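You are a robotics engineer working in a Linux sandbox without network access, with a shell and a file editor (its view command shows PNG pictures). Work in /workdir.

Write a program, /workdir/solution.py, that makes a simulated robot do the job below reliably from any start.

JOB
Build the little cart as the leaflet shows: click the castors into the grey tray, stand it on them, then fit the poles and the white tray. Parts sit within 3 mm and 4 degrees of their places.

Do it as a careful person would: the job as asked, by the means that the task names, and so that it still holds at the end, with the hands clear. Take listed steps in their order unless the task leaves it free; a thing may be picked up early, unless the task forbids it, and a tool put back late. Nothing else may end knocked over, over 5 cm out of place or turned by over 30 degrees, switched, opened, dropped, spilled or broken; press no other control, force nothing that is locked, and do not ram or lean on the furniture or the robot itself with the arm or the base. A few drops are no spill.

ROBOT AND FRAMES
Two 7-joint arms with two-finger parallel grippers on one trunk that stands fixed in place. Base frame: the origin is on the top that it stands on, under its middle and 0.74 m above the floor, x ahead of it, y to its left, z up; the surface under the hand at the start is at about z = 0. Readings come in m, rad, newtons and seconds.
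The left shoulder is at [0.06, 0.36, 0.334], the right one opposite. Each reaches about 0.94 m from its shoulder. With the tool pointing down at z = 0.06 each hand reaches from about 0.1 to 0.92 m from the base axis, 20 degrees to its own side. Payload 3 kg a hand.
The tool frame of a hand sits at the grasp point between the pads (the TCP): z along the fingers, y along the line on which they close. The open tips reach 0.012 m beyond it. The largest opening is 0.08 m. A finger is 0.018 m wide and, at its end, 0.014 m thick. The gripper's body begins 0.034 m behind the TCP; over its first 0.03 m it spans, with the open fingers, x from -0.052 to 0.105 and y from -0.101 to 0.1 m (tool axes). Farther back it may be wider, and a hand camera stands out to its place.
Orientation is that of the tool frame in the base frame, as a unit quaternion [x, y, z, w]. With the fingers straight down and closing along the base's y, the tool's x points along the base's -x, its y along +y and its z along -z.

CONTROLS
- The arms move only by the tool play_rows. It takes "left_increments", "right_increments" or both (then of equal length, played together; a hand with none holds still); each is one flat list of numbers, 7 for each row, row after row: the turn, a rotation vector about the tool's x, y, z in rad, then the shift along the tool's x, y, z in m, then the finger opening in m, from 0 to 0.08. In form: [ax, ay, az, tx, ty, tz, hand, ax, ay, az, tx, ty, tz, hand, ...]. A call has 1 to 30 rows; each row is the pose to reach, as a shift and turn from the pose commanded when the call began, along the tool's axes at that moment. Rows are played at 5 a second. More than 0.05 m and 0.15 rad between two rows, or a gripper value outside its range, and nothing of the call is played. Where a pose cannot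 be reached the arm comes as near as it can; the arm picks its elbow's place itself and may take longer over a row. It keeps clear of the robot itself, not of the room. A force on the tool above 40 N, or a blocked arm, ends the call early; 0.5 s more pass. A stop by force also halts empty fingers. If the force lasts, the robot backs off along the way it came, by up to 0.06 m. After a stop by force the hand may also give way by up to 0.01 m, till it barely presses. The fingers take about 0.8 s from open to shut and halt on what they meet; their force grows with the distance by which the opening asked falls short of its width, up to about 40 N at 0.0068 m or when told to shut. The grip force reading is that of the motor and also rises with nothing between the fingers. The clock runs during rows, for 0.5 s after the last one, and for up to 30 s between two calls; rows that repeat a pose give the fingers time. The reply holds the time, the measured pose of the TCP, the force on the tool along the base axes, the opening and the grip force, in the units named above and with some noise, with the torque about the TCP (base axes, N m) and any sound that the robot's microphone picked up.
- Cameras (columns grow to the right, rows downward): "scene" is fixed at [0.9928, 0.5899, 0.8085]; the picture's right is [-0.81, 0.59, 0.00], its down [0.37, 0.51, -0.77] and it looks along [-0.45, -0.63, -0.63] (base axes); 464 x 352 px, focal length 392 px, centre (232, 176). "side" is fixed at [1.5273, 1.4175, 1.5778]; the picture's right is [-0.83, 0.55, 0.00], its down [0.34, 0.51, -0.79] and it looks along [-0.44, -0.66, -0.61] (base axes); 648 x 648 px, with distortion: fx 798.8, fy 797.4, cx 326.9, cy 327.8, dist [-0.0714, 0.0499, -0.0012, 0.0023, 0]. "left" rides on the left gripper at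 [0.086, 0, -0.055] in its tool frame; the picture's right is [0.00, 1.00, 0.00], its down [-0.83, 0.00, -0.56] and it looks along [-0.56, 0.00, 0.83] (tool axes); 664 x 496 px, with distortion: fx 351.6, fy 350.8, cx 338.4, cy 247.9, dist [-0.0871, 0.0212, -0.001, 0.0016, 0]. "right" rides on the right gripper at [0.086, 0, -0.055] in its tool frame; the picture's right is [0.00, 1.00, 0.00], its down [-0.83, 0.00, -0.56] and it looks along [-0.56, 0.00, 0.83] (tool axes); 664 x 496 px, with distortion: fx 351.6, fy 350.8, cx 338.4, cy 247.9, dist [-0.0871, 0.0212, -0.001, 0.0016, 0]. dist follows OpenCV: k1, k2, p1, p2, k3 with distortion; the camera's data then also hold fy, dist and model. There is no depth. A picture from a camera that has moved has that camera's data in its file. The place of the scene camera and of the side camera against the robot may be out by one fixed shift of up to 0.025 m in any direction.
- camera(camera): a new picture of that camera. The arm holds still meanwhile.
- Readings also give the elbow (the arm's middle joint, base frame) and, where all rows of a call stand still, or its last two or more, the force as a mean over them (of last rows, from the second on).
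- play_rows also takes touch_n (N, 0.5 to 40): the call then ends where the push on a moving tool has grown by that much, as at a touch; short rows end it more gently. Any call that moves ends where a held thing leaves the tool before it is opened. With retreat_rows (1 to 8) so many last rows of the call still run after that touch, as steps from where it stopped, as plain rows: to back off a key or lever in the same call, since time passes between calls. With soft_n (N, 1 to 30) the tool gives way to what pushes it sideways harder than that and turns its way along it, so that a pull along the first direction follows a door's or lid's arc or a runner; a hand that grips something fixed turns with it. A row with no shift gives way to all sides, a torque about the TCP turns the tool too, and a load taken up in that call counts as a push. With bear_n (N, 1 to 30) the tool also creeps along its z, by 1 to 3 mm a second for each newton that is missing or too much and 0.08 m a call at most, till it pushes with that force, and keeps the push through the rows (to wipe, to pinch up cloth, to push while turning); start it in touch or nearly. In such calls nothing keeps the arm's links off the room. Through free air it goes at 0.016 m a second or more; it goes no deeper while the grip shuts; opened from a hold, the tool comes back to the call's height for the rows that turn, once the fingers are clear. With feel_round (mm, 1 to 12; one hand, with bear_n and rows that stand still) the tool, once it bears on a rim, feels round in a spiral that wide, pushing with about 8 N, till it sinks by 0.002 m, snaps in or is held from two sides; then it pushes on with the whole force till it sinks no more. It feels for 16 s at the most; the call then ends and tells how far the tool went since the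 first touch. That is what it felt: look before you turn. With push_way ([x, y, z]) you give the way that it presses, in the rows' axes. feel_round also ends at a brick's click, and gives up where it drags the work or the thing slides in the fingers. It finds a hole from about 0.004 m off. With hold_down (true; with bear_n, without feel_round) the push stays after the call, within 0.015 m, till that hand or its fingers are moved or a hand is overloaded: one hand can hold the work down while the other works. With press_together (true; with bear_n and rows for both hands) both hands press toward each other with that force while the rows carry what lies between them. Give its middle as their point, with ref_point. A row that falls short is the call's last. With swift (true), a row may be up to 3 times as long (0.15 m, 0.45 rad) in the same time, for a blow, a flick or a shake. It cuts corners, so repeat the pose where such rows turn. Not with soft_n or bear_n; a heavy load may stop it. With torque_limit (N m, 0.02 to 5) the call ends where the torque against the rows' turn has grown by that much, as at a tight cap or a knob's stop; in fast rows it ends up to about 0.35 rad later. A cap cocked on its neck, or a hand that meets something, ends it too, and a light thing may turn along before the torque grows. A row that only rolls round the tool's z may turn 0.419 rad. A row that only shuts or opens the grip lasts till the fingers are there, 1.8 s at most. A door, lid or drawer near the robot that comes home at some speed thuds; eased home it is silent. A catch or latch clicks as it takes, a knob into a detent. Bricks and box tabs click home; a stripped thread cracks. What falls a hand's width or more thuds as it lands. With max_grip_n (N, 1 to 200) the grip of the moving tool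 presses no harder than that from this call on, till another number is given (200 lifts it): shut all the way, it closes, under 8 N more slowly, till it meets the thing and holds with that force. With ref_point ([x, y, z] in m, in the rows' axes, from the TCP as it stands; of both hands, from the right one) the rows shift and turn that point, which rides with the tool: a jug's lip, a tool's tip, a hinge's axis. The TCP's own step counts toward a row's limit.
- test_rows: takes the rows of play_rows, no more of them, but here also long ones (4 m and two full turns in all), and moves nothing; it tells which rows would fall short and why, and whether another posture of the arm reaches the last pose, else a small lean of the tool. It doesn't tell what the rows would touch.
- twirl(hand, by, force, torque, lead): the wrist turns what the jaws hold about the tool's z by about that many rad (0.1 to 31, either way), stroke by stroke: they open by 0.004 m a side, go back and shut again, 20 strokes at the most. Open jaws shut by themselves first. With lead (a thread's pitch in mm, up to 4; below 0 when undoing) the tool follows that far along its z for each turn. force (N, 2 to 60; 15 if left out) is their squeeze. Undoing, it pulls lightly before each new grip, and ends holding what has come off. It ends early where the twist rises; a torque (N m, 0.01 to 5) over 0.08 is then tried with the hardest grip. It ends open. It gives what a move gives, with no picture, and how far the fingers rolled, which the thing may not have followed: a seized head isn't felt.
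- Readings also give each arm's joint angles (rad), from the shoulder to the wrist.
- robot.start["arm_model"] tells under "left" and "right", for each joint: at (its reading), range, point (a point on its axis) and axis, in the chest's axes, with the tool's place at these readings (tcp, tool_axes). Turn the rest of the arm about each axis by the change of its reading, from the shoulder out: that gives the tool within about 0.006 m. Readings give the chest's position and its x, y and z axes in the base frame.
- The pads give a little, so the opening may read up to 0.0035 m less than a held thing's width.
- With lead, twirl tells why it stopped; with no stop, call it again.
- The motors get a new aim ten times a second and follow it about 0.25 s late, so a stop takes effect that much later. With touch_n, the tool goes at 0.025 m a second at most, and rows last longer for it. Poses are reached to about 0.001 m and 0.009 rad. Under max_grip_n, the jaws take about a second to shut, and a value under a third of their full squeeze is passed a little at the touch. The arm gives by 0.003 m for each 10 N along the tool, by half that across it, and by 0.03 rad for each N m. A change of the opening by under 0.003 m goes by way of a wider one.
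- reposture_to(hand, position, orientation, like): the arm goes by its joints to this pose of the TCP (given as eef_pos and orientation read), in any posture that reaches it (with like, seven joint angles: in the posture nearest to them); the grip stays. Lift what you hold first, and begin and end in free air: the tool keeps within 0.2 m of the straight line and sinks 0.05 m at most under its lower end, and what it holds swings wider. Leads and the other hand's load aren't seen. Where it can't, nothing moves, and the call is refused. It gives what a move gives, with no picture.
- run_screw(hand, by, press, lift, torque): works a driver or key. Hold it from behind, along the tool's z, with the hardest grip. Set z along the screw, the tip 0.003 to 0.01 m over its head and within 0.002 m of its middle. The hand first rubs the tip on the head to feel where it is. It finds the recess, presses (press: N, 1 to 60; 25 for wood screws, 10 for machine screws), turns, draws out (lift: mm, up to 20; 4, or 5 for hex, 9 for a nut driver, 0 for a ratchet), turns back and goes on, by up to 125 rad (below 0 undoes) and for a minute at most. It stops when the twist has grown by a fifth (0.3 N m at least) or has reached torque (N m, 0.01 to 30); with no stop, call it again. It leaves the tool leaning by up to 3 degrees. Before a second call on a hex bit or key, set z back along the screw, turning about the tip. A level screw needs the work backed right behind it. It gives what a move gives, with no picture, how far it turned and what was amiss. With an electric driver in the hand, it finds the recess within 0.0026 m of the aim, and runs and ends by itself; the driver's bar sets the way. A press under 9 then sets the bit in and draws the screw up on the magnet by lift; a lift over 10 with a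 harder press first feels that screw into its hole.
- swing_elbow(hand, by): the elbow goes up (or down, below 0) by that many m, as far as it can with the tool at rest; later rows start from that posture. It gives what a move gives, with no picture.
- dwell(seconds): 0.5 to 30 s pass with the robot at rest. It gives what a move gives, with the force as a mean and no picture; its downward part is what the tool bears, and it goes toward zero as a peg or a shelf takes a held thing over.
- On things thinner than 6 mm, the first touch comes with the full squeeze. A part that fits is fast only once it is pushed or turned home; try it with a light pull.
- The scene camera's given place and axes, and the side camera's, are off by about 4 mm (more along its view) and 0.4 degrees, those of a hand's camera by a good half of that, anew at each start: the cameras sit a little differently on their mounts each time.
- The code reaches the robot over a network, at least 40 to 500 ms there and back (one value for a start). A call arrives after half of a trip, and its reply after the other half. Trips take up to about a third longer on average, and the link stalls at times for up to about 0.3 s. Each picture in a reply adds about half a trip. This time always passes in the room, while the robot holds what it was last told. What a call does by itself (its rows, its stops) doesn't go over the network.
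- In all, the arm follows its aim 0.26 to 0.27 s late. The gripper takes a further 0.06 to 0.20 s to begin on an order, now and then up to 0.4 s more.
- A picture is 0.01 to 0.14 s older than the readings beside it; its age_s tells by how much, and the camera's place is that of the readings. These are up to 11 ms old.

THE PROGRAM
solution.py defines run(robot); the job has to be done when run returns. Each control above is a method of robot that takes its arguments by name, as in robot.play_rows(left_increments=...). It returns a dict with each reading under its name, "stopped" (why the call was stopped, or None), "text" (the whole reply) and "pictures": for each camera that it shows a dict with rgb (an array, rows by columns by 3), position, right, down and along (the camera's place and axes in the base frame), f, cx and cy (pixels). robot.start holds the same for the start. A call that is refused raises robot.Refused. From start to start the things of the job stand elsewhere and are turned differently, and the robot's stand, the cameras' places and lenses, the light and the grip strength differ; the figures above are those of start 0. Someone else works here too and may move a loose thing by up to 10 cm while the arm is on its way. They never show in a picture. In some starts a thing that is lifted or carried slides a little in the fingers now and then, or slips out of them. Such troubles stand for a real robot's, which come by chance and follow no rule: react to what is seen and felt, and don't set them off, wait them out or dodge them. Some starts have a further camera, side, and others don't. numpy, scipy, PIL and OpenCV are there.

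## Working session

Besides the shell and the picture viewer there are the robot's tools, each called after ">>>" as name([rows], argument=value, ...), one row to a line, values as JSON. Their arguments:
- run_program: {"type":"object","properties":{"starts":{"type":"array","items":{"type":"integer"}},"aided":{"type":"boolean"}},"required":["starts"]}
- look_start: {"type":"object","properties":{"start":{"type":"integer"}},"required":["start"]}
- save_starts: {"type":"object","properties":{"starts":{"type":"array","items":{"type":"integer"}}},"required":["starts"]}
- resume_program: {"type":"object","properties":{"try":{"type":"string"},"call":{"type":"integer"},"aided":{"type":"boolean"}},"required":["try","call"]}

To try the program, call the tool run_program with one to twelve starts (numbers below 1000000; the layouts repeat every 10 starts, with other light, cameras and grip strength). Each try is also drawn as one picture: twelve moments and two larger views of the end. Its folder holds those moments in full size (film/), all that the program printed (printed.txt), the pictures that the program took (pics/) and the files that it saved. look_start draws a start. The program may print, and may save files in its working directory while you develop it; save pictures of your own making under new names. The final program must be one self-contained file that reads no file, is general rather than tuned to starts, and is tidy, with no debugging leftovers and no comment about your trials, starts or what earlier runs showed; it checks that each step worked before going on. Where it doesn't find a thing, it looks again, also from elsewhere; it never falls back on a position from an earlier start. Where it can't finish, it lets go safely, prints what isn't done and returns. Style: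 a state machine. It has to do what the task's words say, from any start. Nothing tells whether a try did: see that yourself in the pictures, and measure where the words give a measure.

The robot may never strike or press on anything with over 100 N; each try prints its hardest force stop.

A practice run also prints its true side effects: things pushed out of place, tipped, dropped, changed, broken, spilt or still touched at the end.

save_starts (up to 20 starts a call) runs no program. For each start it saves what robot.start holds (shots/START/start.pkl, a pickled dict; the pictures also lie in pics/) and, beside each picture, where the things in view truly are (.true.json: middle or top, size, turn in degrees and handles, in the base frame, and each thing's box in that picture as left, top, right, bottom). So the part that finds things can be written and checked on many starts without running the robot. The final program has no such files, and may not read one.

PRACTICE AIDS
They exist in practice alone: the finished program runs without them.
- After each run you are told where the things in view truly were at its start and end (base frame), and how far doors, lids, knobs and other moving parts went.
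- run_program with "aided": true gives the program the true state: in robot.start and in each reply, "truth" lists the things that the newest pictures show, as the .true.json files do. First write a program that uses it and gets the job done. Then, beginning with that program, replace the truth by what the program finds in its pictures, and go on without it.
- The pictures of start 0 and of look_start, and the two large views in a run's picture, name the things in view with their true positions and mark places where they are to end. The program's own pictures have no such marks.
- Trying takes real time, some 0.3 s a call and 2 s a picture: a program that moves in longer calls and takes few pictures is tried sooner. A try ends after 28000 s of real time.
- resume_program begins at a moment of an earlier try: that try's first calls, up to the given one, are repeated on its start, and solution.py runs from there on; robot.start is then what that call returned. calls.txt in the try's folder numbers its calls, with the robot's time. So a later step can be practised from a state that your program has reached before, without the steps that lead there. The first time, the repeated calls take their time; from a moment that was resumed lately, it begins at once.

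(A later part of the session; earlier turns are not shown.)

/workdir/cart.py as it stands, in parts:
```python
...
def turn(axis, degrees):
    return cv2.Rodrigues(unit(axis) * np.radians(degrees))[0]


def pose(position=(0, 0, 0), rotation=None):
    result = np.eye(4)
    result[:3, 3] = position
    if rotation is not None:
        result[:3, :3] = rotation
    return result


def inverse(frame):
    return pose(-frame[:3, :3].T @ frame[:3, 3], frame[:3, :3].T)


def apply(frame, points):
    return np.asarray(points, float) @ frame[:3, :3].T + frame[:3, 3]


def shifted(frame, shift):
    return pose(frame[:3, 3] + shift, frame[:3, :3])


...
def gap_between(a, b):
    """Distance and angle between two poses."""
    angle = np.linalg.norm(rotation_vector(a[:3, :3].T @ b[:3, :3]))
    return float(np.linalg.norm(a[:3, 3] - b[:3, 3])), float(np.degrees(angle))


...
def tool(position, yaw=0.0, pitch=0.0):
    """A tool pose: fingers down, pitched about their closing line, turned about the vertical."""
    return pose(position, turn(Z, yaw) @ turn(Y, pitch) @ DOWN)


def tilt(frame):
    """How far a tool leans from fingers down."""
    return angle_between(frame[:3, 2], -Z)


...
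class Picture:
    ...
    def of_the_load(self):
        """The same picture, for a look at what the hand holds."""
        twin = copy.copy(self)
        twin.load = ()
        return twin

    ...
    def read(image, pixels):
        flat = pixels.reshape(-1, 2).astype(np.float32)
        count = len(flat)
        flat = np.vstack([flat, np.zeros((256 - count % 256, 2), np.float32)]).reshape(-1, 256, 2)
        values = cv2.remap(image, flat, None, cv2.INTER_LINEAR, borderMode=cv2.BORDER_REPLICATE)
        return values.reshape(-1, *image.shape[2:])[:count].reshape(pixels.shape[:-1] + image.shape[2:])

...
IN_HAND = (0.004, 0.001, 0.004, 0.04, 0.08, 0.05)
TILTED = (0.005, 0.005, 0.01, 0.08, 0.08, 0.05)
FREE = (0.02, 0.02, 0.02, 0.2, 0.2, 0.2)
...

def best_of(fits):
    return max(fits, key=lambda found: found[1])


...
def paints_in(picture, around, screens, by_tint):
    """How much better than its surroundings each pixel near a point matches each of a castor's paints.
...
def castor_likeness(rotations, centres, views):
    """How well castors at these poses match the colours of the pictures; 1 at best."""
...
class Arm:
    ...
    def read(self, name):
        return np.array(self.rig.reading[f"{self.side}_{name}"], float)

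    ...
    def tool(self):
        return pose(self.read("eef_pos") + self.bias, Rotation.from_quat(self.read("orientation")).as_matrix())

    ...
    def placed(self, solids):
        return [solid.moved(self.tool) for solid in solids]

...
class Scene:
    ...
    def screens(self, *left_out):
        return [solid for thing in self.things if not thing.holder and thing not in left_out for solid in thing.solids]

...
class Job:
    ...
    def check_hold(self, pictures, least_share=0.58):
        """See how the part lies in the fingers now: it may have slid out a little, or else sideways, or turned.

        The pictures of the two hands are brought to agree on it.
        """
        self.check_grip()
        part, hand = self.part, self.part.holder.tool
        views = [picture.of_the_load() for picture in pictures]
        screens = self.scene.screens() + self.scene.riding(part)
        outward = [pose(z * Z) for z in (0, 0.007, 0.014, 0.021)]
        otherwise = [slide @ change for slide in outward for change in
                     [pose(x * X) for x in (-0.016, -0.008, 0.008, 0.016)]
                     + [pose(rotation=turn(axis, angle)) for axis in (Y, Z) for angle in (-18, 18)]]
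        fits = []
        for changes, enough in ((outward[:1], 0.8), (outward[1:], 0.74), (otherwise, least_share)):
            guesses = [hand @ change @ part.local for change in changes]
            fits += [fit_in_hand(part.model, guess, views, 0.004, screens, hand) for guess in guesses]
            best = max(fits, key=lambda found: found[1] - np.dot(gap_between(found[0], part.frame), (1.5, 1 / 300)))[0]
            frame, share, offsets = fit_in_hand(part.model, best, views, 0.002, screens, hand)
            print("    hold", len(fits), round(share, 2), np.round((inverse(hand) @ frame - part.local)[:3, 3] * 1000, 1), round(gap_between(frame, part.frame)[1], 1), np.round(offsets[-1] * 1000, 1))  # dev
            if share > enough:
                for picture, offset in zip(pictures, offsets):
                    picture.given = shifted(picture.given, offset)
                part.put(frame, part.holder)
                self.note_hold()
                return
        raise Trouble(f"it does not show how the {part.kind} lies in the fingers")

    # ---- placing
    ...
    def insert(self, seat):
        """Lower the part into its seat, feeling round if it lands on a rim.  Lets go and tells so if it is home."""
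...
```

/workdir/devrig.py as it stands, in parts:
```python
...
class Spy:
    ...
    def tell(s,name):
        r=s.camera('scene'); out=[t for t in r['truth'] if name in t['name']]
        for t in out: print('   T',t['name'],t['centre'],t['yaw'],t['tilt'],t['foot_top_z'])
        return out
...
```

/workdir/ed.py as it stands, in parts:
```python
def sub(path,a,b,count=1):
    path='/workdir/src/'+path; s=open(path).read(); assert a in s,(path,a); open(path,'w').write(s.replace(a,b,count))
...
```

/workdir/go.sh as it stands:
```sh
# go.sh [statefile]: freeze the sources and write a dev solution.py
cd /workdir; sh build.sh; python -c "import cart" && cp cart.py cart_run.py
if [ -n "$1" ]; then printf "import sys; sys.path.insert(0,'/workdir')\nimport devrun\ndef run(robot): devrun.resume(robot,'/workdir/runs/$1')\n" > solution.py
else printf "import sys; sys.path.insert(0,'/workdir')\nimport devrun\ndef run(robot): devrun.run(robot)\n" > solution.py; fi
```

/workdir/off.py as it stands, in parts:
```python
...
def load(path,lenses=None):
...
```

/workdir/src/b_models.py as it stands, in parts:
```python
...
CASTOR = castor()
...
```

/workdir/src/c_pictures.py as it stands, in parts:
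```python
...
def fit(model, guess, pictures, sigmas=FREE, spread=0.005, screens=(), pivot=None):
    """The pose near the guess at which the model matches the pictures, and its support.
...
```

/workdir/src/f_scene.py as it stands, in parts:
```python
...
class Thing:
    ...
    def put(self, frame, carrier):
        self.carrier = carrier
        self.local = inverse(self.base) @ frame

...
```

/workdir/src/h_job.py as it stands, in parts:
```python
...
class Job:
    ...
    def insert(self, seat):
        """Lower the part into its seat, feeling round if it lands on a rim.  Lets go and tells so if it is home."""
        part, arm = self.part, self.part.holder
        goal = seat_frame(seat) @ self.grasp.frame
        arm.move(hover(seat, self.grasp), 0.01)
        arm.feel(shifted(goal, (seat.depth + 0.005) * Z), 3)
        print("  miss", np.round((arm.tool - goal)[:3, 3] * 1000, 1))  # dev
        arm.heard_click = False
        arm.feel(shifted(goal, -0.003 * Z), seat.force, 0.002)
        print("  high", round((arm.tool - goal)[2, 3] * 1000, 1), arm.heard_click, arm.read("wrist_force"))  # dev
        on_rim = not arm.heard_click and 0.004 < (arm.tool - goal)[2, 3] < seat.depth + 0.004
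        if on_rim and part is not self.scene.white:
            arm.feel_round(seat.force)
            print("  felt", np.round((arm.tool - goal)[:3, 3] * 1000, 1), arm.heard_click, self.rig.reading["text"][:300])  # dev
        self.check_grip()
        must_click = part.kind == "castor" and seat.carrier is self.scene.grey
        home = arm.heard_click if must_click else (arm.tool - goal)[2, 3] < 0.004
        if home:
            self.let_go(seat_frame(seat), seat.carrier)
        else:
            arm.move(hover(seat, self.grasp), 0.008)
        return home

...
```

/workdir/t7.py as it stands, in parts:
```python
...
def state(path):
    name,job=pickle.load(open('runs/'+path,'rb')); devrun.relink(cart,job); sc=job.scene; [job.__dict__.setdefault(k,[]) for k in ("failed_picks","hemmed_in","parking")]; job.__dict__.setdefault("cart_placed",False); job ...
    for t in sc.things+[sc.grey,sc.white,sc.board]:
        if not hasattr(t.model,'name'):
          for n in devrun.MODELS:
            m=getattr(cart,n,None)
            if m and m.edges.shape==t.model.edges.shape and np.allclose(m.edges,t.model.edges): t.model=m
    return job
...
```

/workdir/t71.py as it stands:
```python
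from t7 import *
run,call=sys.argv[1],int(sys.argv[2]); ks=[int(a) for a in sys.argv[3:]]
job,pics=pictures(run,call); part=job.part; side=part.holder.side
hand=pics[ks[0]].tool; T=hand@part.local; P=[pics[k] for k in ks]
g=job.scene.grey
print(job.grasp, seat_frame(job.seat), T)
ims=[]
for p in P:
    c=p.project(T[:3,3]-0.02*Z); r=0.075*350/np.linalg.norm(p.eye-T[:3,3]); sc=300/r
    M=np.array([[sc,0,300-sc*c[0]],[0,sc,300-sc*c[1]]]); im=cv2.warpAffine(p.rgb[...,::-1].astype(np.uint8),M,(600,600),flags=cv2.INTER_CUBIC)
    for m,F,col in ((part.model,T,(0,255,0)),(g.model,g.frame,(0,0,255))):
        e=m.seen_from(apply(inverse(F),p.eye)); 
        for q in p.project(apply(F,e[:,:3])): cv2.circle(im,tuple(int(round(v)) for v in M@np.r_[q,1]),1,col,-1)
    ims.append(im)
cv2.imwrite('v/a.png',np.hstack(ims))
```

```bash
cd /workdir && cat > t72.py <<'E'
from t7 import *
import re,glob
A=np.arange(-30,31,5)
for run in sys.argv[1:]:
    tr=open(f'runs/{run}/trace.txt').read(); M=list(re.finditer(r'== (\w+) call (\d+) pic (\d+)',tr)); allp=None
    for m,m2 in zip(M,M[1:]):
        n,c,k=m.groups(); k2=m2.group(3); body=tr[m.end():m2.start()]
        if n!='place' or int(k2)-int(k)<1: continue
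        job=state(f'{run}/state{c}.pkl')
        if job.part.kind!='castor' or job.seat.carrier is not job.scene.grey: continue
        if allp is None: allp,_=load(run,{'left':job.left.lens,'right':job.right.lens})
        P=allp[int(k):int(k2)]; arm=job.part.holder; job.rig.reading=P[0].rd; arm.bias=arm.bias+P[0].tool[:3,3]-arm.tool[:3,3]
        if tilt(arm.tool)<25 and len(P)<2 and 'felt' not in body: continue
        for p in P:
            p.load=arm.placed(arm.load)
            if p.hand!=arm.side: p.robot=list(p.robot)+arm.solids
        print(run,c,len(P),'tilt',round(tilt(arm.tool)),re.findall(r'(?:high|felt) .*?(?:True|False)',body))
        so=sys.stdout; sys.stdout=open('/dev/null','w')
        try: job.check_hold(P)
        except Trouble as e: sys.stdout=so; print(e); continue
        sys.stdout=so
        V=[p.of_the_load() for p in P]; F=job.part.frame; scr=job.scene.screens()
        out=[]
        for a in A:
            G=F@pose(rotation=turn(Y,a))
            G2,s=fit(CASTOR,G,V,(0.001,0.001,0.001,0.02,0.03,0.02),0.001,scr)
            out.append(s)
        print('    edge',' '.join(f'{100*s:4.0f}' for s in out),' best',A[np.argmax(out)])
        views=[(p,paints_in(p,F[:3,3],scr,False)) for p in V]
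        L=castor_likeness(np.array([F[:3,:3]@turn(Y,a) for a in A]),np.tile(F[:3,3],(len(A),1)),views)
        print('    pain',' '.join(f'{100*s:4.0f}' for s in L),' best',A[np.argmax(L)])
E
python t72.py 038_start41 038_start43 038_start45 038_start49 039_start53 039_start55 039_start56 040_start57 040_start58 040_start59 040_start60 040_start61
```

```text
038_start43 246 1 tilt 40 ['high -0.0 True']
    edge   59   58   61   65   68   74   79   79   75   70   71   71   71  best 0
    pain  -39  -41  -35  -37  -31  -35  -43  -44  -42  -48  -47  -40  -48  best -10
038_start45 80 3 tilt 50 []
    edge   56   57   54   55   56   62   70   66   59   58   58   57   60  best 0
    pain  -13  -11   -8   -4   -1    7    6    4    4    0    0    0   -3  best -5
038_start45 94 3 tilt 50 []
    edge   56   60   57   58   60   67   69   69   60   59   58   60   58  best 5
    pain  -13  -12   -6   -5   -1    6    4    3    2   -0   -0   -1   -4  best -5
038_start45 146 1 tilt 30 ['high -0.2 True']
    edge   54   56   54   55   58   76   82   71   66   64   61   60   60  best 0
    pain  -60  -54  -51  -57  -45  -53  -58  -61  -68  -65  -74  -72  -80  best -10
038_start45 181 3 tilt 50 []
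    edge   69   68   66   66   68   68   71   67   62   64   62   61   57  best 0
    pain   21   24   27   31   29   32   34   31   27   24   17   10    2  best 0
038_start45 192 3 tilt 65 []
    edge   61   62   64   64   63   64   69   69   73   67   64   65   62  best 10
    pain   15   16   17   20   22   24   24   27   30   30   25   22   17  best 15
038_start45 207 3 tilt 65 []
    edge   67   67   64   65   67   67   71   70   64   63   61   61   58  best 0
    pain   19   21   22   26   26   28   30   29   25   21   16    8    1  best 0
038_start45 269 3 tilt 50 []
    edge   65   62   62   67   67   69   70   64   67   65   63   61   58  best 0
    pain   18   20   23   23   26   28   28   26   22   18   11    3   -3  best 0
038_start45 286 3 tilt 50 []
    edge   66   64   64   69   68   71   72   64   67   68   64   61   58  best 0
    pain   19   19   22   22   25   27   28   26   22   19   11    3   -2  best 0
038_start45 347 3 tilt 50 []
    edge   69   64   63   68   68   71   75   69   67   68   64   61   59  best 0
    pain   21   21   23   23   25   28   27   29   26   21   14    5   -1  best 5
039_start53 116 1 tilt 30 ['high 0.1 True']
    edge   54   59   59   63   64   71   87   69   77   67   66   68   63  best 0
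    pain  -50  -46  -42  -46  -37  -42  -48  -57  -56  -57  -65  -65  -65  best -10
039_start55 40 1 tilt 0 ['high 12.5 False', 'felt [-0.6  1.6  0.1] True']
    edge   60   60   69   77   87   87   84   71   68   67   65   64   64  best -10
    pain    2   28   28   38   53   48   50   36   26   27   19   18   20  best -10
039_start55 81 3 tilt 50 ['high 0.5 True']
    edge   61   63   63   61   68   72   77   74   69   69   69   66   67  best 0
    pain   -8   -7   -2    1    5   15    9    9    7    4    4    4    2  best -5
039_start56 141 3 tilt 40 ['high 0.4 True']
    edge   63   64   63   64   66   65   71   74   64   64   62   61   60  best 5
    pain    3    1   11   10   21   30   31   28   16   12    4   -1   -5  best 0
040_start57 121 3 tilt 40 ['high -0.1 True']
    edge   67   72   73   74   73   75   79   77   74   73   70   65   64  best 0
    pain   25   27   30   32   33   36   38   35   27   26   22   13   11  best 0
040_start58 110 3 tilt 50 ['high -0.4 True']
    edge   61   66   67   66   64   69   72   66   61   57   58   56   56  best 0
    pain   19   23   25   27   27   28   30   27   22   19   12    8    2  best 0
040_start59 122 3 tilt 50 ['high 0.4 True']
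    edge   76   73   71   74   73   74   77   71   69   69   66   63   63  best 0
    pain   20   23   25   28   29   30   30   29   23   19   11    4   -3  best -5
040_start60 107 1 tilt 40 ['high 10.4 False', 'felt [-1.9 -1.8 -0.2] False']
    edge   66   70   71   71   74   78   78   79   85   85   68   76   69  best 10
    pain   53   56   53   55   50   54   60   57   54   56   50   41   36  best 0
040_start60 114 3 tilt 45 ['high 9.9 False', 'felt [-0.6 -2.5 -0.1] False']
    edge   65   69   70   69   70   72   73   75   75   71   70   66   66  best 10
    pain   28   30   29   31   33   35   35   34   31   28   24   18   10  best -5
040_start60 129 3 tilt 45 ['high 10.0 False', 'felt [ 1.3 -3.9 -0.1] False']
    edge   65   68   69   69   71   71   71   74   76   73   67   67   65  best 10
    pain   30   32   31   33   32   34   36   37   36   34   28   22   15  best 5
040_start60 206 3 tilt 50 ['high 0.2 True']
    edge   68   71   76   71   74   79   81   74   69   64   62   59   58  best 0
    pain   25   25   27   29   29   30   32   31   29   26   23   18   13  best 0
040_start61 59 1 tilt 10 ['high 11.6 False', 'felt [-0.4 -0.2 -0.3] True']
    edge   61   61   61   62   62   83   91   78   80   67   64   63   62  best 0
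    pain   52   62   64   64   75   72   68   67   65   52   52   53   44  best -10
040_start61 115 3 tilt 40 ['high 0.1 True']
    edge   65   64   67   67   71   71   75   77   66   64   62   64   60  best 5
    pain   -2    1    9   10   21   27   30   23   13   10    4   -3  -11  best 0
```

```bash
cd /workdir && cat > t73.py <<'E'
from t7 import *
import re,glob
A=np.arange(-20,21,5)
for run in sys.argv[1:]:
    tr=open(f'runs/{run}/trace.txt').read(); M=list(re.finditer(r'== (\w+) call (\d+) pic (\d+)',tr)); allp=None
    for m,m2 in zip(M,M[1:]):
        n,c,k=m.groups(); k2=m2.group(3); body=tr[m.end():m2.start()]
        if n!='place' or int(k2)-int(k)<1: continue
        job=state(f'{run}/state{c}.pkl')
        if job.part.kind!='castor' or job.seat.carrier is not job.scene.grey: continue
        if allp is None: allp,_=load(run,{'left':job.left.lens,'right':job.right.lens})
        P=allp[int(k):int(k2)]; arm=job.part.holder; job.rig.reading=P[0].rd; arm.bias=arm.bias+P[0].tool[:3,3]-arm.tool[:3,3]
        for p in P:
            p.load=arm.placed(arm.load)
            if p.hand!=arm.side: p.robot=list(p.robot)+arm.solids
        so=sys.stdout; sys.stdout=open('/dev/null','w')
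        try: job.check_hold(P)
        except Trouble as e: sys.stdout=so; print(e); continue
        sys.stdout=so
        V=[p.of_the_load() for p in P]; F=job.part.frame; scr=job.scene.screens()
        out=[]
        for a in A:
            G=F@pose(rotation=turn(Y,a))
            out.append(fit(CASTOR,G,V,(0.001,0.001,0.001,0.02,0.05,0.02),0.001,scr))
        G,s=best_of(out); tip=np.array([0.01,0,0.0385])
        print(run[-7:],c,len(P),'tilt',round(tilt(arm.tool)),f'{out[4][1]:.2f} {s:.2f}','ang',round(np.degrees(Rotation.from_matrix((inverse(F)@G)[:3,:3]).as_rotvec()[1]),1),'tip',np.round((apply(G,tip)-apply(F,tip))*1000,1),' '.join(re.findall(r'(?:high|felt) .*?(?:True|False)|miss .*',body)))
E
python t73.py 038_start41 038_start43 038_start45 038_start49 039_start52 039_start53 039_start55 039_start56 040_start57 040_start58 040_start59 040_start60 040_start61 040_start64
```

```text
start41 40 1 tilt 0 0.91 0.91 ang 0.0 tip [0. 0. 0.] miss [ 1.3 -0.3 17.3] high 0.5 True
start41 56 1 tilt 10 0.92 0.92 ang -0.0 tip [-0.  0. -0.] miss [-1.  -0.1 17.2] high 0.1 True
start41 158 1 tilt 0 0.89 0.89 ang 0.0 tip [ 0.1  0.1 -0. ] miss [-0.4  0.2 16. ] high -0.5 True
start43 40 1 tilt 0 0.87 0.87 ang 0.0 tip [-0. -0.  0.] miss [-0.1  0.8 16.7] high -0.8 True
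start43 149 1 tilt 20 0.88 0.88 ang -0.2 tip [-0.1  0.   0.1] miss [-1.2  0.3 18. ] high 0.0 True
start43 246 1 tilt 40 0.80 0.83 ang -0.5 tip [-0.4  0.   0. ] miss [-0.4 -0.6 16.4] high -0.0 True
start45 40 1 tilt 0 0.89 0.89 ang -0.1 tip [ 0. -0. -0.] miss [ 0.2  0.  17.1] high 0.5 True
start45 56 1 tilt 10 0.90 0.90 ang 0.2 tip [ 0.1  0.  -0. ] miss [-0.5 -1.  17.1] high -0.0 True
start45 80 3 tilt 50 0.70 0.70 ang 0.0 tip [0. 0. 0.] 
start45 94 3 tilt 50 0.69 0.69 ang 0.1 tip [ 0.1 -0.  -0. ] 
start45 146 1 tilt 30 0.83 0.85 ang -0.4 tip [-0.2  0.   0.1] miss [-0.6  0.2 17.1] high -0.2 True
start45 181 3 tilt 50 0.72 0.72 ang 0.0 tip [ 0.  -0.1 -0. ] 
start45 192 3 tilt 65 0.68 0.73 ang 9.8 tip [ 6.5 -0.3  2.7] 
start45 207 3 tilt 65 0.72 0.72 ang -0.1 tip [-0.  -0.1 -0. ] 
start45 269 3 tilt 50 0.70 0.70 ang -0.0 tip [ 0.  0. -0.] 
start45 286 3 tilt 50 0.72 0.72 ang -0.2 tip [-0.1 -0.  -0. ] 
start45 347 3 tilt 50 0.75 0.75 ang 0.2 tip [ 0.1 -0.   0. ] 
start49 40 1 tilt 0 0.80 0.82 ang -2.8 tip [-2.   0.1 -0.5] miss [-1.5 -0.2 15.5] high -0.1 True
start49 55 1 tilt 0 0.92 0.92 ang 0.0 tip [0. 0. 0.] miss [ 0.1 -0.4 15.6] high -0.5 True
start49 71 1 tilt 10 0.86 0.86 ang -0.5 tip [-0.4  0.  -0.3] miss [ 0.5 -0.3 16.6] high -0.2 True
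start52 39 1 tilt 0 0.85 0.85 ang 0.0 tip [ 0. -0. -0.] miss [-0.9  0.5 18.2] high -0.5 True
start52 54 1 tilt 0 0.91 0.91 ang -7.4 tip [-5.   0.4 -0.9] miss [-0.  -0.8 17.1] high -0.4 True
start52 70 1 tilt 10 0.89 0.89 ang 0.1 tip [ 0.1 -0.  -0. ] miss [-0.1  0.5 16.7] high 0.0 True
start52 85 1 tilt 10 0.91 0.91 ang -0.0 tip [-0.  0. -0.] miss [ 1.6  0.1 18.1] high -0.3 True
start53 40 1 tilt 0 0.88 0.89 ang -10.4 tip [-7.  -0.1 -1.3] miss [ 0.8 -0.3 17.1] high -0.4 True
start53 56 1 tilt 10 0.89 0.89 ang -0.0 tip [-0. -0.  0.] miss [-0.9 -0.5 16. ] high -0.2 True
start53 116 1 tilt 30 0.87 0.87 ang -0.7 tip [-0.4  0.   0.1] miss [-1.1  0.3 17.2] high 0.1 True
start53 159 1 tilt 0 0.90 0.90 ang -0.0 tip [-0.  0.  0.] miss [ 0.3  0.4 17.9] high 0.0 True
start55 40 1 tilt 0 0.84 0.86 ang -10.5 tip [-7.1  0.1 -1.5] miss [-1.6 -0.5 17.3] high 12.5 False felt [-0.6  1.6  0.1] True
start55 57 1 tilt 10 0.90 0.90 ang -0.0 tip [-0.  0. -0.] miss [-1.3 -0.5 16.5] high 0.3 True
start55 81 3 tilt 50 0.77 0.77 ang -0.0 tip [-0. -0. -0.] miss [-0.3  2.  16.6] high 0.5 True
start55 127 1 tilt 0 0.89 0.89 ang -0.3 tip [-0.2 -0.1  0. ] miss [-1.2  0.  16.4] high -0.0 True
start56 40 1 tilt 0 0.85 0.85 ang -0.0 tip [ 0.  0. -0.] miss [-0.7  0.4 16.5] high 0.5 True
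start56 55 1 tilt 0 0.91 0.91 ang 0.0 tip [-0. -0.  0.] miss [ 1.1 -0.3 16.8] high -0.5 True
start56 71 1 tilt 10 0.88 0.88 ang -0.0 tip [ 0.  0. -0.] miss [ 0.4 -0.7 17.1] high -0.3 True
start56 141 3 tilt 40 0.71 0.74 ang 1.8 tip [ 1.2 -0.   0.3] miss [ 0.1  0.8 17.3] high 0.4 True
start57 43 1 tilt 0 0.91 0.92 ang -6.4 tip [-4.3  0.1 -0.9] miss [ 0.1  0.3 17. ] high 0.3 True
start57 59 1 tilt 10 0.90 0.91 ang -0.1 tip [-0.1  0.   0. ] miss [-0.2 -0.5 17.3] high -0.0 True
start57 121 3 tilt 40 0.79 0.79 ang -0.1 tip [ 0.  -0.3 -0.1] miss [ 0.1 -0.3 16. ] high -0.1 True
start57 168 1 tilt 0 0.94 0.94 ang -0.0 tip [ 0. -0.  0.] miss [ 0.2 -0.  17.2] high -0.4 True
start58 40 1 tilt 10 0.88 0.88 ang -0.0 tip [ 0.  0. -0.] miss [ 0.8  1.4 17.1] high -0.8 True
start58 55 1 tilt 0 0.89 0.89 ang 0.0 tip [-0. -0. -0.] miss [ 1.2 -0.8 17.3] high -0.4 True
start58 71 1 tilt 10 0.90 0.90 ang 0.0 tip [-0.  0. -0.] miss [ 0.5  0.3 17. ] high -0.2 True
start58 110 3 tilt 50 0.72 0.72 ang -0.1 tip [-0.1 -0.1 -0.1] miss [-0.1  0.6 17.6] high -0.4 True
start59 43 1 tilt 0 0.86 0.86 ang 0.0 tip [ 0.  0. -0.] miss [ 0.1 -0.4 17. ] high -0.8 True
start59 58 1 tilt 0 0.93 0.93 ang 0.0 tip [0.  0.1 0. ] miss [-0.3 -0.7 16.7] high 0.0 True
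start59 74 1 tilt 10 0.91 0.91 ang -0.0 tip [-0. -0.  0.] miss [ 1.5  0.5 17.1] high 0.3 True
start59 122 3 tilt 50 0.77 0.78 ang -3.4 tip [-2.3 -0.  -0.6] miss [ 0.4  0.2 16.9] high 0.4 True
start60 39 1 tilt 0 0.85 0.85 ang 0.0 tip [ 0.  0. -0.] miss [-0.2  0.3 17.9] high -0.4 True
start60 54 1 tilt 0 0.90 0.90 ang 0.0 tip [-0.  0.  0.] miss [ 0.8 -0.1 16.8] high -0.4 True
start60 70 1 tilt 10 0.89 0.91 ang 0.5 tip [ 0.2 -0.   0.1] miss [-0.9  0.3 16.7] high -0.0 True
start60 107 1 tilt 40 0.79 0.86 ang 12.0 tip [ 7.9 -0.8  1.8] miss [ 1.1  0.2 16.8] high 10.4 False felt [-1.9 -1.8 -0.2] False
start60 114 3 tilt 45 0.72 0.75 ang 11.1 tip [ 7.1 -1.   2.8] miss [ 0.4  0.4 16.9] high 9.9 False felt [-0.6 -2.5 -0.1] False
start60 129 3 tilt 45 0.71 0.76 ang 12.5 tip [ 8.  -1.2  3.1] miss [ 1.   0.1 16.2] high 10.0 False felt [ 1.3 -3.9 -0.1] False
start60 206 3 tilt 50 0.80 0.80 ang -0.0 tip [0. 0. 0.] miss [-0.2 -0.5 17.2] high 0.2 True
start61 43 1 tilt 0 0.91 0.91 ang 0.0 tip [ 0.1 -0.  -0. ] miss [ 0.2 -1.  16.4] high -0.1 True
start61 59 1 tilt 10 0.92 0.92 ang 0.0 tip [0. 0. 0.] miss [ 1.4  0.1 15.7] high 11.6 False felt [-0.4 -0.2 -0.3] True
start61 115 3 tilt 40 0.75 0.76 ang 1.8 tip [ 1.2 -0.   0.3] miss [ 0.5 -1.3 16.5] high 0.1 True
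start61 154 1 tilt 0 0.91 0.91 ang 0.1 tip [ 0.1 -0.   0. ] miss [ 0.9  0.4 16.8] high -0.4 True
start64 40 1 tilt 0 0.88 0.88 ang 0.0 tip [-0. -0.  0.] miss [ 0.9  0.2 16.8] high -0.5 True
start64 55 1 tilt 0 0.90 0.92 ang -6.4 tip [-3.9  0.  -0.6] miss [ 0.   0.2 16.3] high -0.2 True
start64 71 1 tilt 10 0.89 0.89 ang -0.3 tip [-0.2 -0.  -0. ] miss [-0.1  0.9 17. ] high -0.3 True
start64 89 1 tilt 10 0.91 0.91 ang 0.0 tip [ 0.  0. -0.] miss [-0.   0.2 16.4] high -0.6 True
```

```bash
cd /workdir && sed -i 's/r=0.075\*350/r=float(os.environ.get("R",0.075))*350/; s/T\[:3,3\]-0.02\*Z/T[:3,3]+float(os.environ.get("DZ",-0.02))*Z/' t71.py && R=0.16 DZ=0.0 python t71.py 040_start58 193 48 49 50
```

```text
Grasp(frame=array([[-0.9996, -0.0034,  0.0266, -0.    ],
       [-0.0037,  0.9999, -0.0099,  0.    ],
       [-0.0265, -0.01  , -0.9996,  0.0824],
       [ 0.    ,  0.    ,  0.    ,  1.    ]]), opening=0.036, width=0.0151, cost=0.0, rough=False) [[ 1.      0.0014 -0.0002  0.4013]
 [-0.0014  1.      0.0006  0.0528]
 [ 0.0002 -0.0006  1.      0.1555]
 [ 0.      0.      0.      1.    ]] [[ 1.     -0.0025  0.0006  0.4018]
 [ 0.0025  1.     -0.0059  0.0536]
 [-0.0006  0.0059  1.      0.2044]
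 [ 0.      0.      0.      1.    ]]
```

View /workdir/v/a.png

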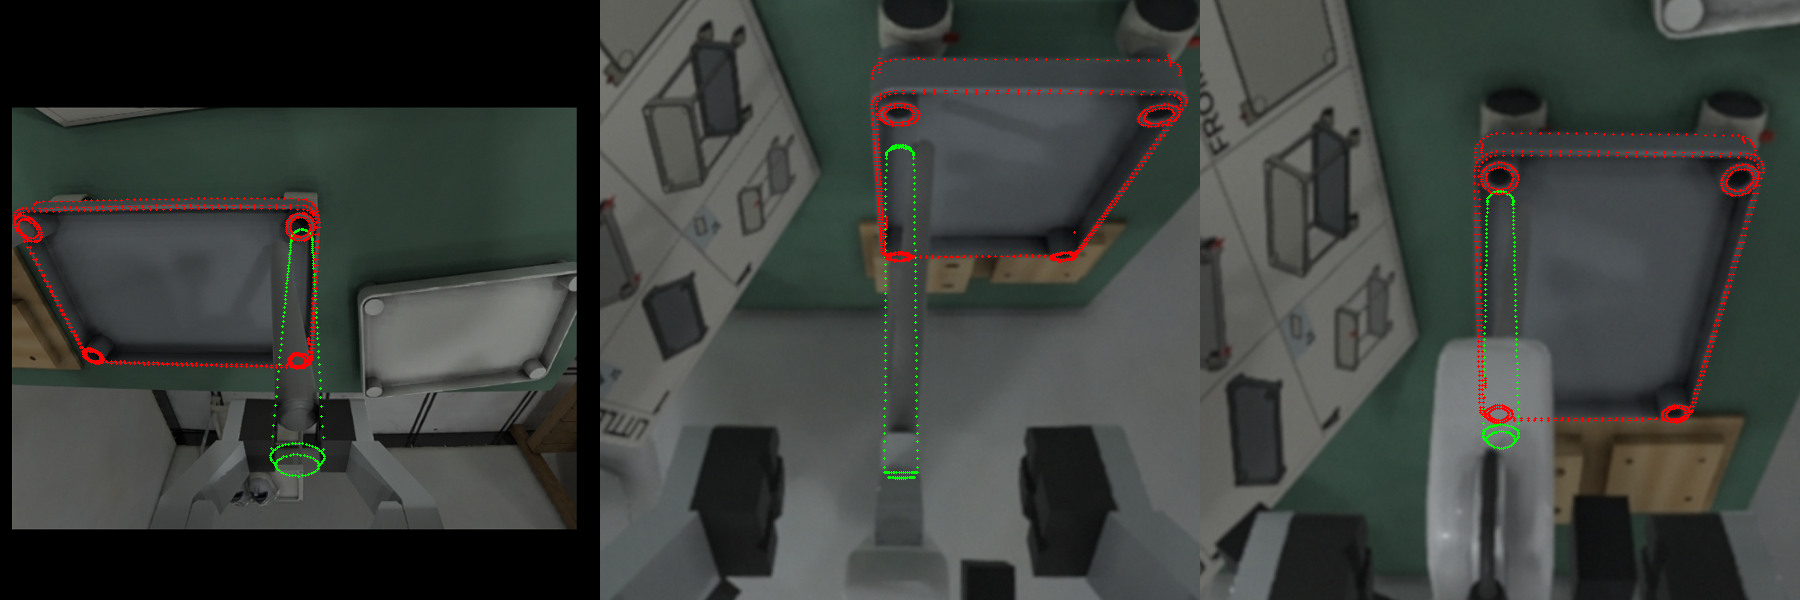

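```bash
cd /workdir && cp -r src /tmp/src_ctx14_begin && cat ed.py && cat > /tmp/e.py <<'E'
import sys; sys.path.insert(0,'/workdir')
from ed import *
sub(H,'''        outward = [pose(z * Z) for z in (0, 0.007, 0.014, 0.021)]
        otherwise = [slide @ change for slide in outward for change in
                     [pose(x * X) for x in (-0.016, -0.008, 0.008, 0.016)]
                     + [pose(rotation=turn(axis, angle)) for axis in (Y, Z) for angle in (-18, 18)]]
''','''        outward = [pose(z * Z) for z in (0, 0.007, 0.014, 0.021, 0.028)]
        otherwise = [slide @ change for slide in outward for change in
                     [pose(x * X) for x in (-0.016, -0.008, 0.008, 0.016)]
                     + [pose(rotation=turn(axis, angle)) for axis in (Y, Z) for angle in (-18, 18)]
                     + [pose(rotation=turn(X, a) @ turn(Y, b)) for a in (-4, 4) for b in (-4, 0, 4)]]
''')
sub(H,'''                    picture.given = shifted(picture.given, offset)
                part.put(frame, part.holder)
''','''                    picture.given = shifted(picture.given, offset)
                if part.kind == "castor":
                    frame = turned_on_axle(frame, pictures, screens, 0.0 if self.misses > 1 else 0.04)
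                    print("    axle", np.round(gap_between(frame, part.frame)[1], 1))  # dev
                part.put(frame, part.holder)
''')
sub(C,'''def best_of(fits):''','''def turned_on_axle(frame, pictures, screens, margin):
    """A held castor's pose, turned about its axle if that matches better by a margin: the wheel alone does not tell."""
    views = [picture.of_the_load() for picture in pictures]
    fits = [fit(CASTOR, frame @ pose(rotation=turn(Y, angle)), views, ON_AXLE, 0.001, screens)
            for angle in range(-20, 21, 5)]
    turned, share = best_of(fits)
    return turned if share > fits[len(fits) // 2][1] + margin else frame


def best_of(fits):''')
sub(C,'''TILTED = (''','''ON_AXLE = (0.001, 0.001, 0.001, 0.02, 0.05, 0.02)
TILTED = (''')
E
python /tmp/e.py && cat > t74.py <<'E'
from t7 import *
import re
for spec in sys.argv[1:]:
    run,*calls=spec.split(':')
    tr=open(f'runs/{run}/trace.txt').read(); S=re.findall(r'== (\w+) call (\d+) pic (\d+)',tr); allp=None
    for (n,c,k),(_,_,k2) in zip(S,S[1:]):
        if n!='place' or int(k2)==int(k) or (calls and c not in calls): continue
        job=state(f'{run}/state{c}.pkl')
        if allp is None: allp,_=load(run,{'left':job.left.lens,'right':job.right.lens})
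        P=allp[int(k):int(k2)]; arm=job.part.holder; job.rig.reading=P[0].rd
        if P[0].hand==arm.side: arm.bias=arm.bias+P[0].tool[:3,3]-arm.tool[:3,3]
        for p in P:
            p.load=arm.placed(arm.load)
            if p.hand!=arm.side: p.robot=list(p.robot)+arm.solids
        print(run,c,job.part.kind,len(P)); job.misses+=1; t=time.time()
        try: job.check_hold(P)
        except Trouble as e: print(e)
        print('    time',round(time.time()-t,1))
E
python t74.py 040_start58:191:193:207 040_start60:107:114:129
```

```text
def sub(path,a,b,count=1):
    path='/workdir/src/'+path; s=open(path).read(); assert a in s,(path,a); open(path,'w').write(s.replace(a,b,count))
def between(path,a,b,new):
    path='/workdir/src/'+path; s=open(path).read(); i=s.index(a); j=s.index(b,i) if b else len(s); open(path,'w').write(s[:i]+new+s[j:])
A,B,C,D,E,F,G,H='a_geometry.py b_models.py c_pictures.py d_search.py e_arms.py f_scene.py g_planning.py h_job.py'.split()
040_start58 191 pole 1
    hold 1 0.49 [ 4.4  0.5 -1.3] 3.2 [0. 0. 0.]
    hold 5 0.62 [ 2.3  0.8 13.9] 1.5 [0. 0. 0.]
    hold 75 0.87 [-5.1 -8.5 30.3] 6.4 [0. 0. 0.]
    time 2.2
040_start58 193 pole 3
    hold 1 0.4 [0.5 0.2 4.7] 1.9 [-0.2 -0.6  0.4]
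    hold 5 0.5 [ 1.1 -0.3 17.7] 2.4 [ 0.2 -0.4  0.6]
    hold 75 0.53 [ 6.6 -0.5  1.2] 1.6 [-0.6 -0.6  0.3]
it does not show how the pole lies in the fingers
    time 5.5
040_start58 207 pole 3
    hold 1 0.51 [2.1 0.1 1.7] 4.0 [-0.5 -0.7  0.5]
    hold 5 0.49 [ 0.9  0.6 17.2] 1.9 [ 0.4 -0.1  0. ]
    hold 75 0.75 [-6.3 -8.5 15.5] 7.1 [ 0.9 -0.1  0.4]
    time 5.9
040_start60 107 castor 1
    hold 1 0.79 [ 0.4  0.3 -0.8] 4.9 [0. 0. 0.]
    hold 5 0.79 [ 0.4  0.3 -0.8] 4.9 [0. 0. 0.]
    axle 7.2
    time 0.6
040_start60 114 castor 3
    hold 1 0.72 [-0.3 -0.   0.2] 0.5 [-0.8 -0.3  1. ]
    hold 5 0.72 [-0.3 -0.   0.2] 0.5 [-0.8 -0.3  1. ]
    hold 75 0.72 [-0.3 -0.   0.2] 0.3 [-0.8 -0.3  1. ]
    axle 12.4
    time 10.1
040_start60 129 castor 3
    hold 1 0.71 [-0.2  0.5  0. ] 0.4 [-0.4 -0.8  0.7]
    hold 5 0.71 [-0.2  0.5  0. ] 0.3 [-0.4 -0.8  0.7]
    hold 75 0.71 [-0.2  0.6 -0. ] 0.7 [-0.4 -0.8  0.8]
    axle 12.8
    time 9.8
```

```bash
cd /workdir && sed -i 's/, arm.heard_click, self.rig.reading\["text"\]\[:300\])  # dev/, arm.heard_click)  # dev/' src/h_job.py && sh go.sh
```

```text
(no output)
```

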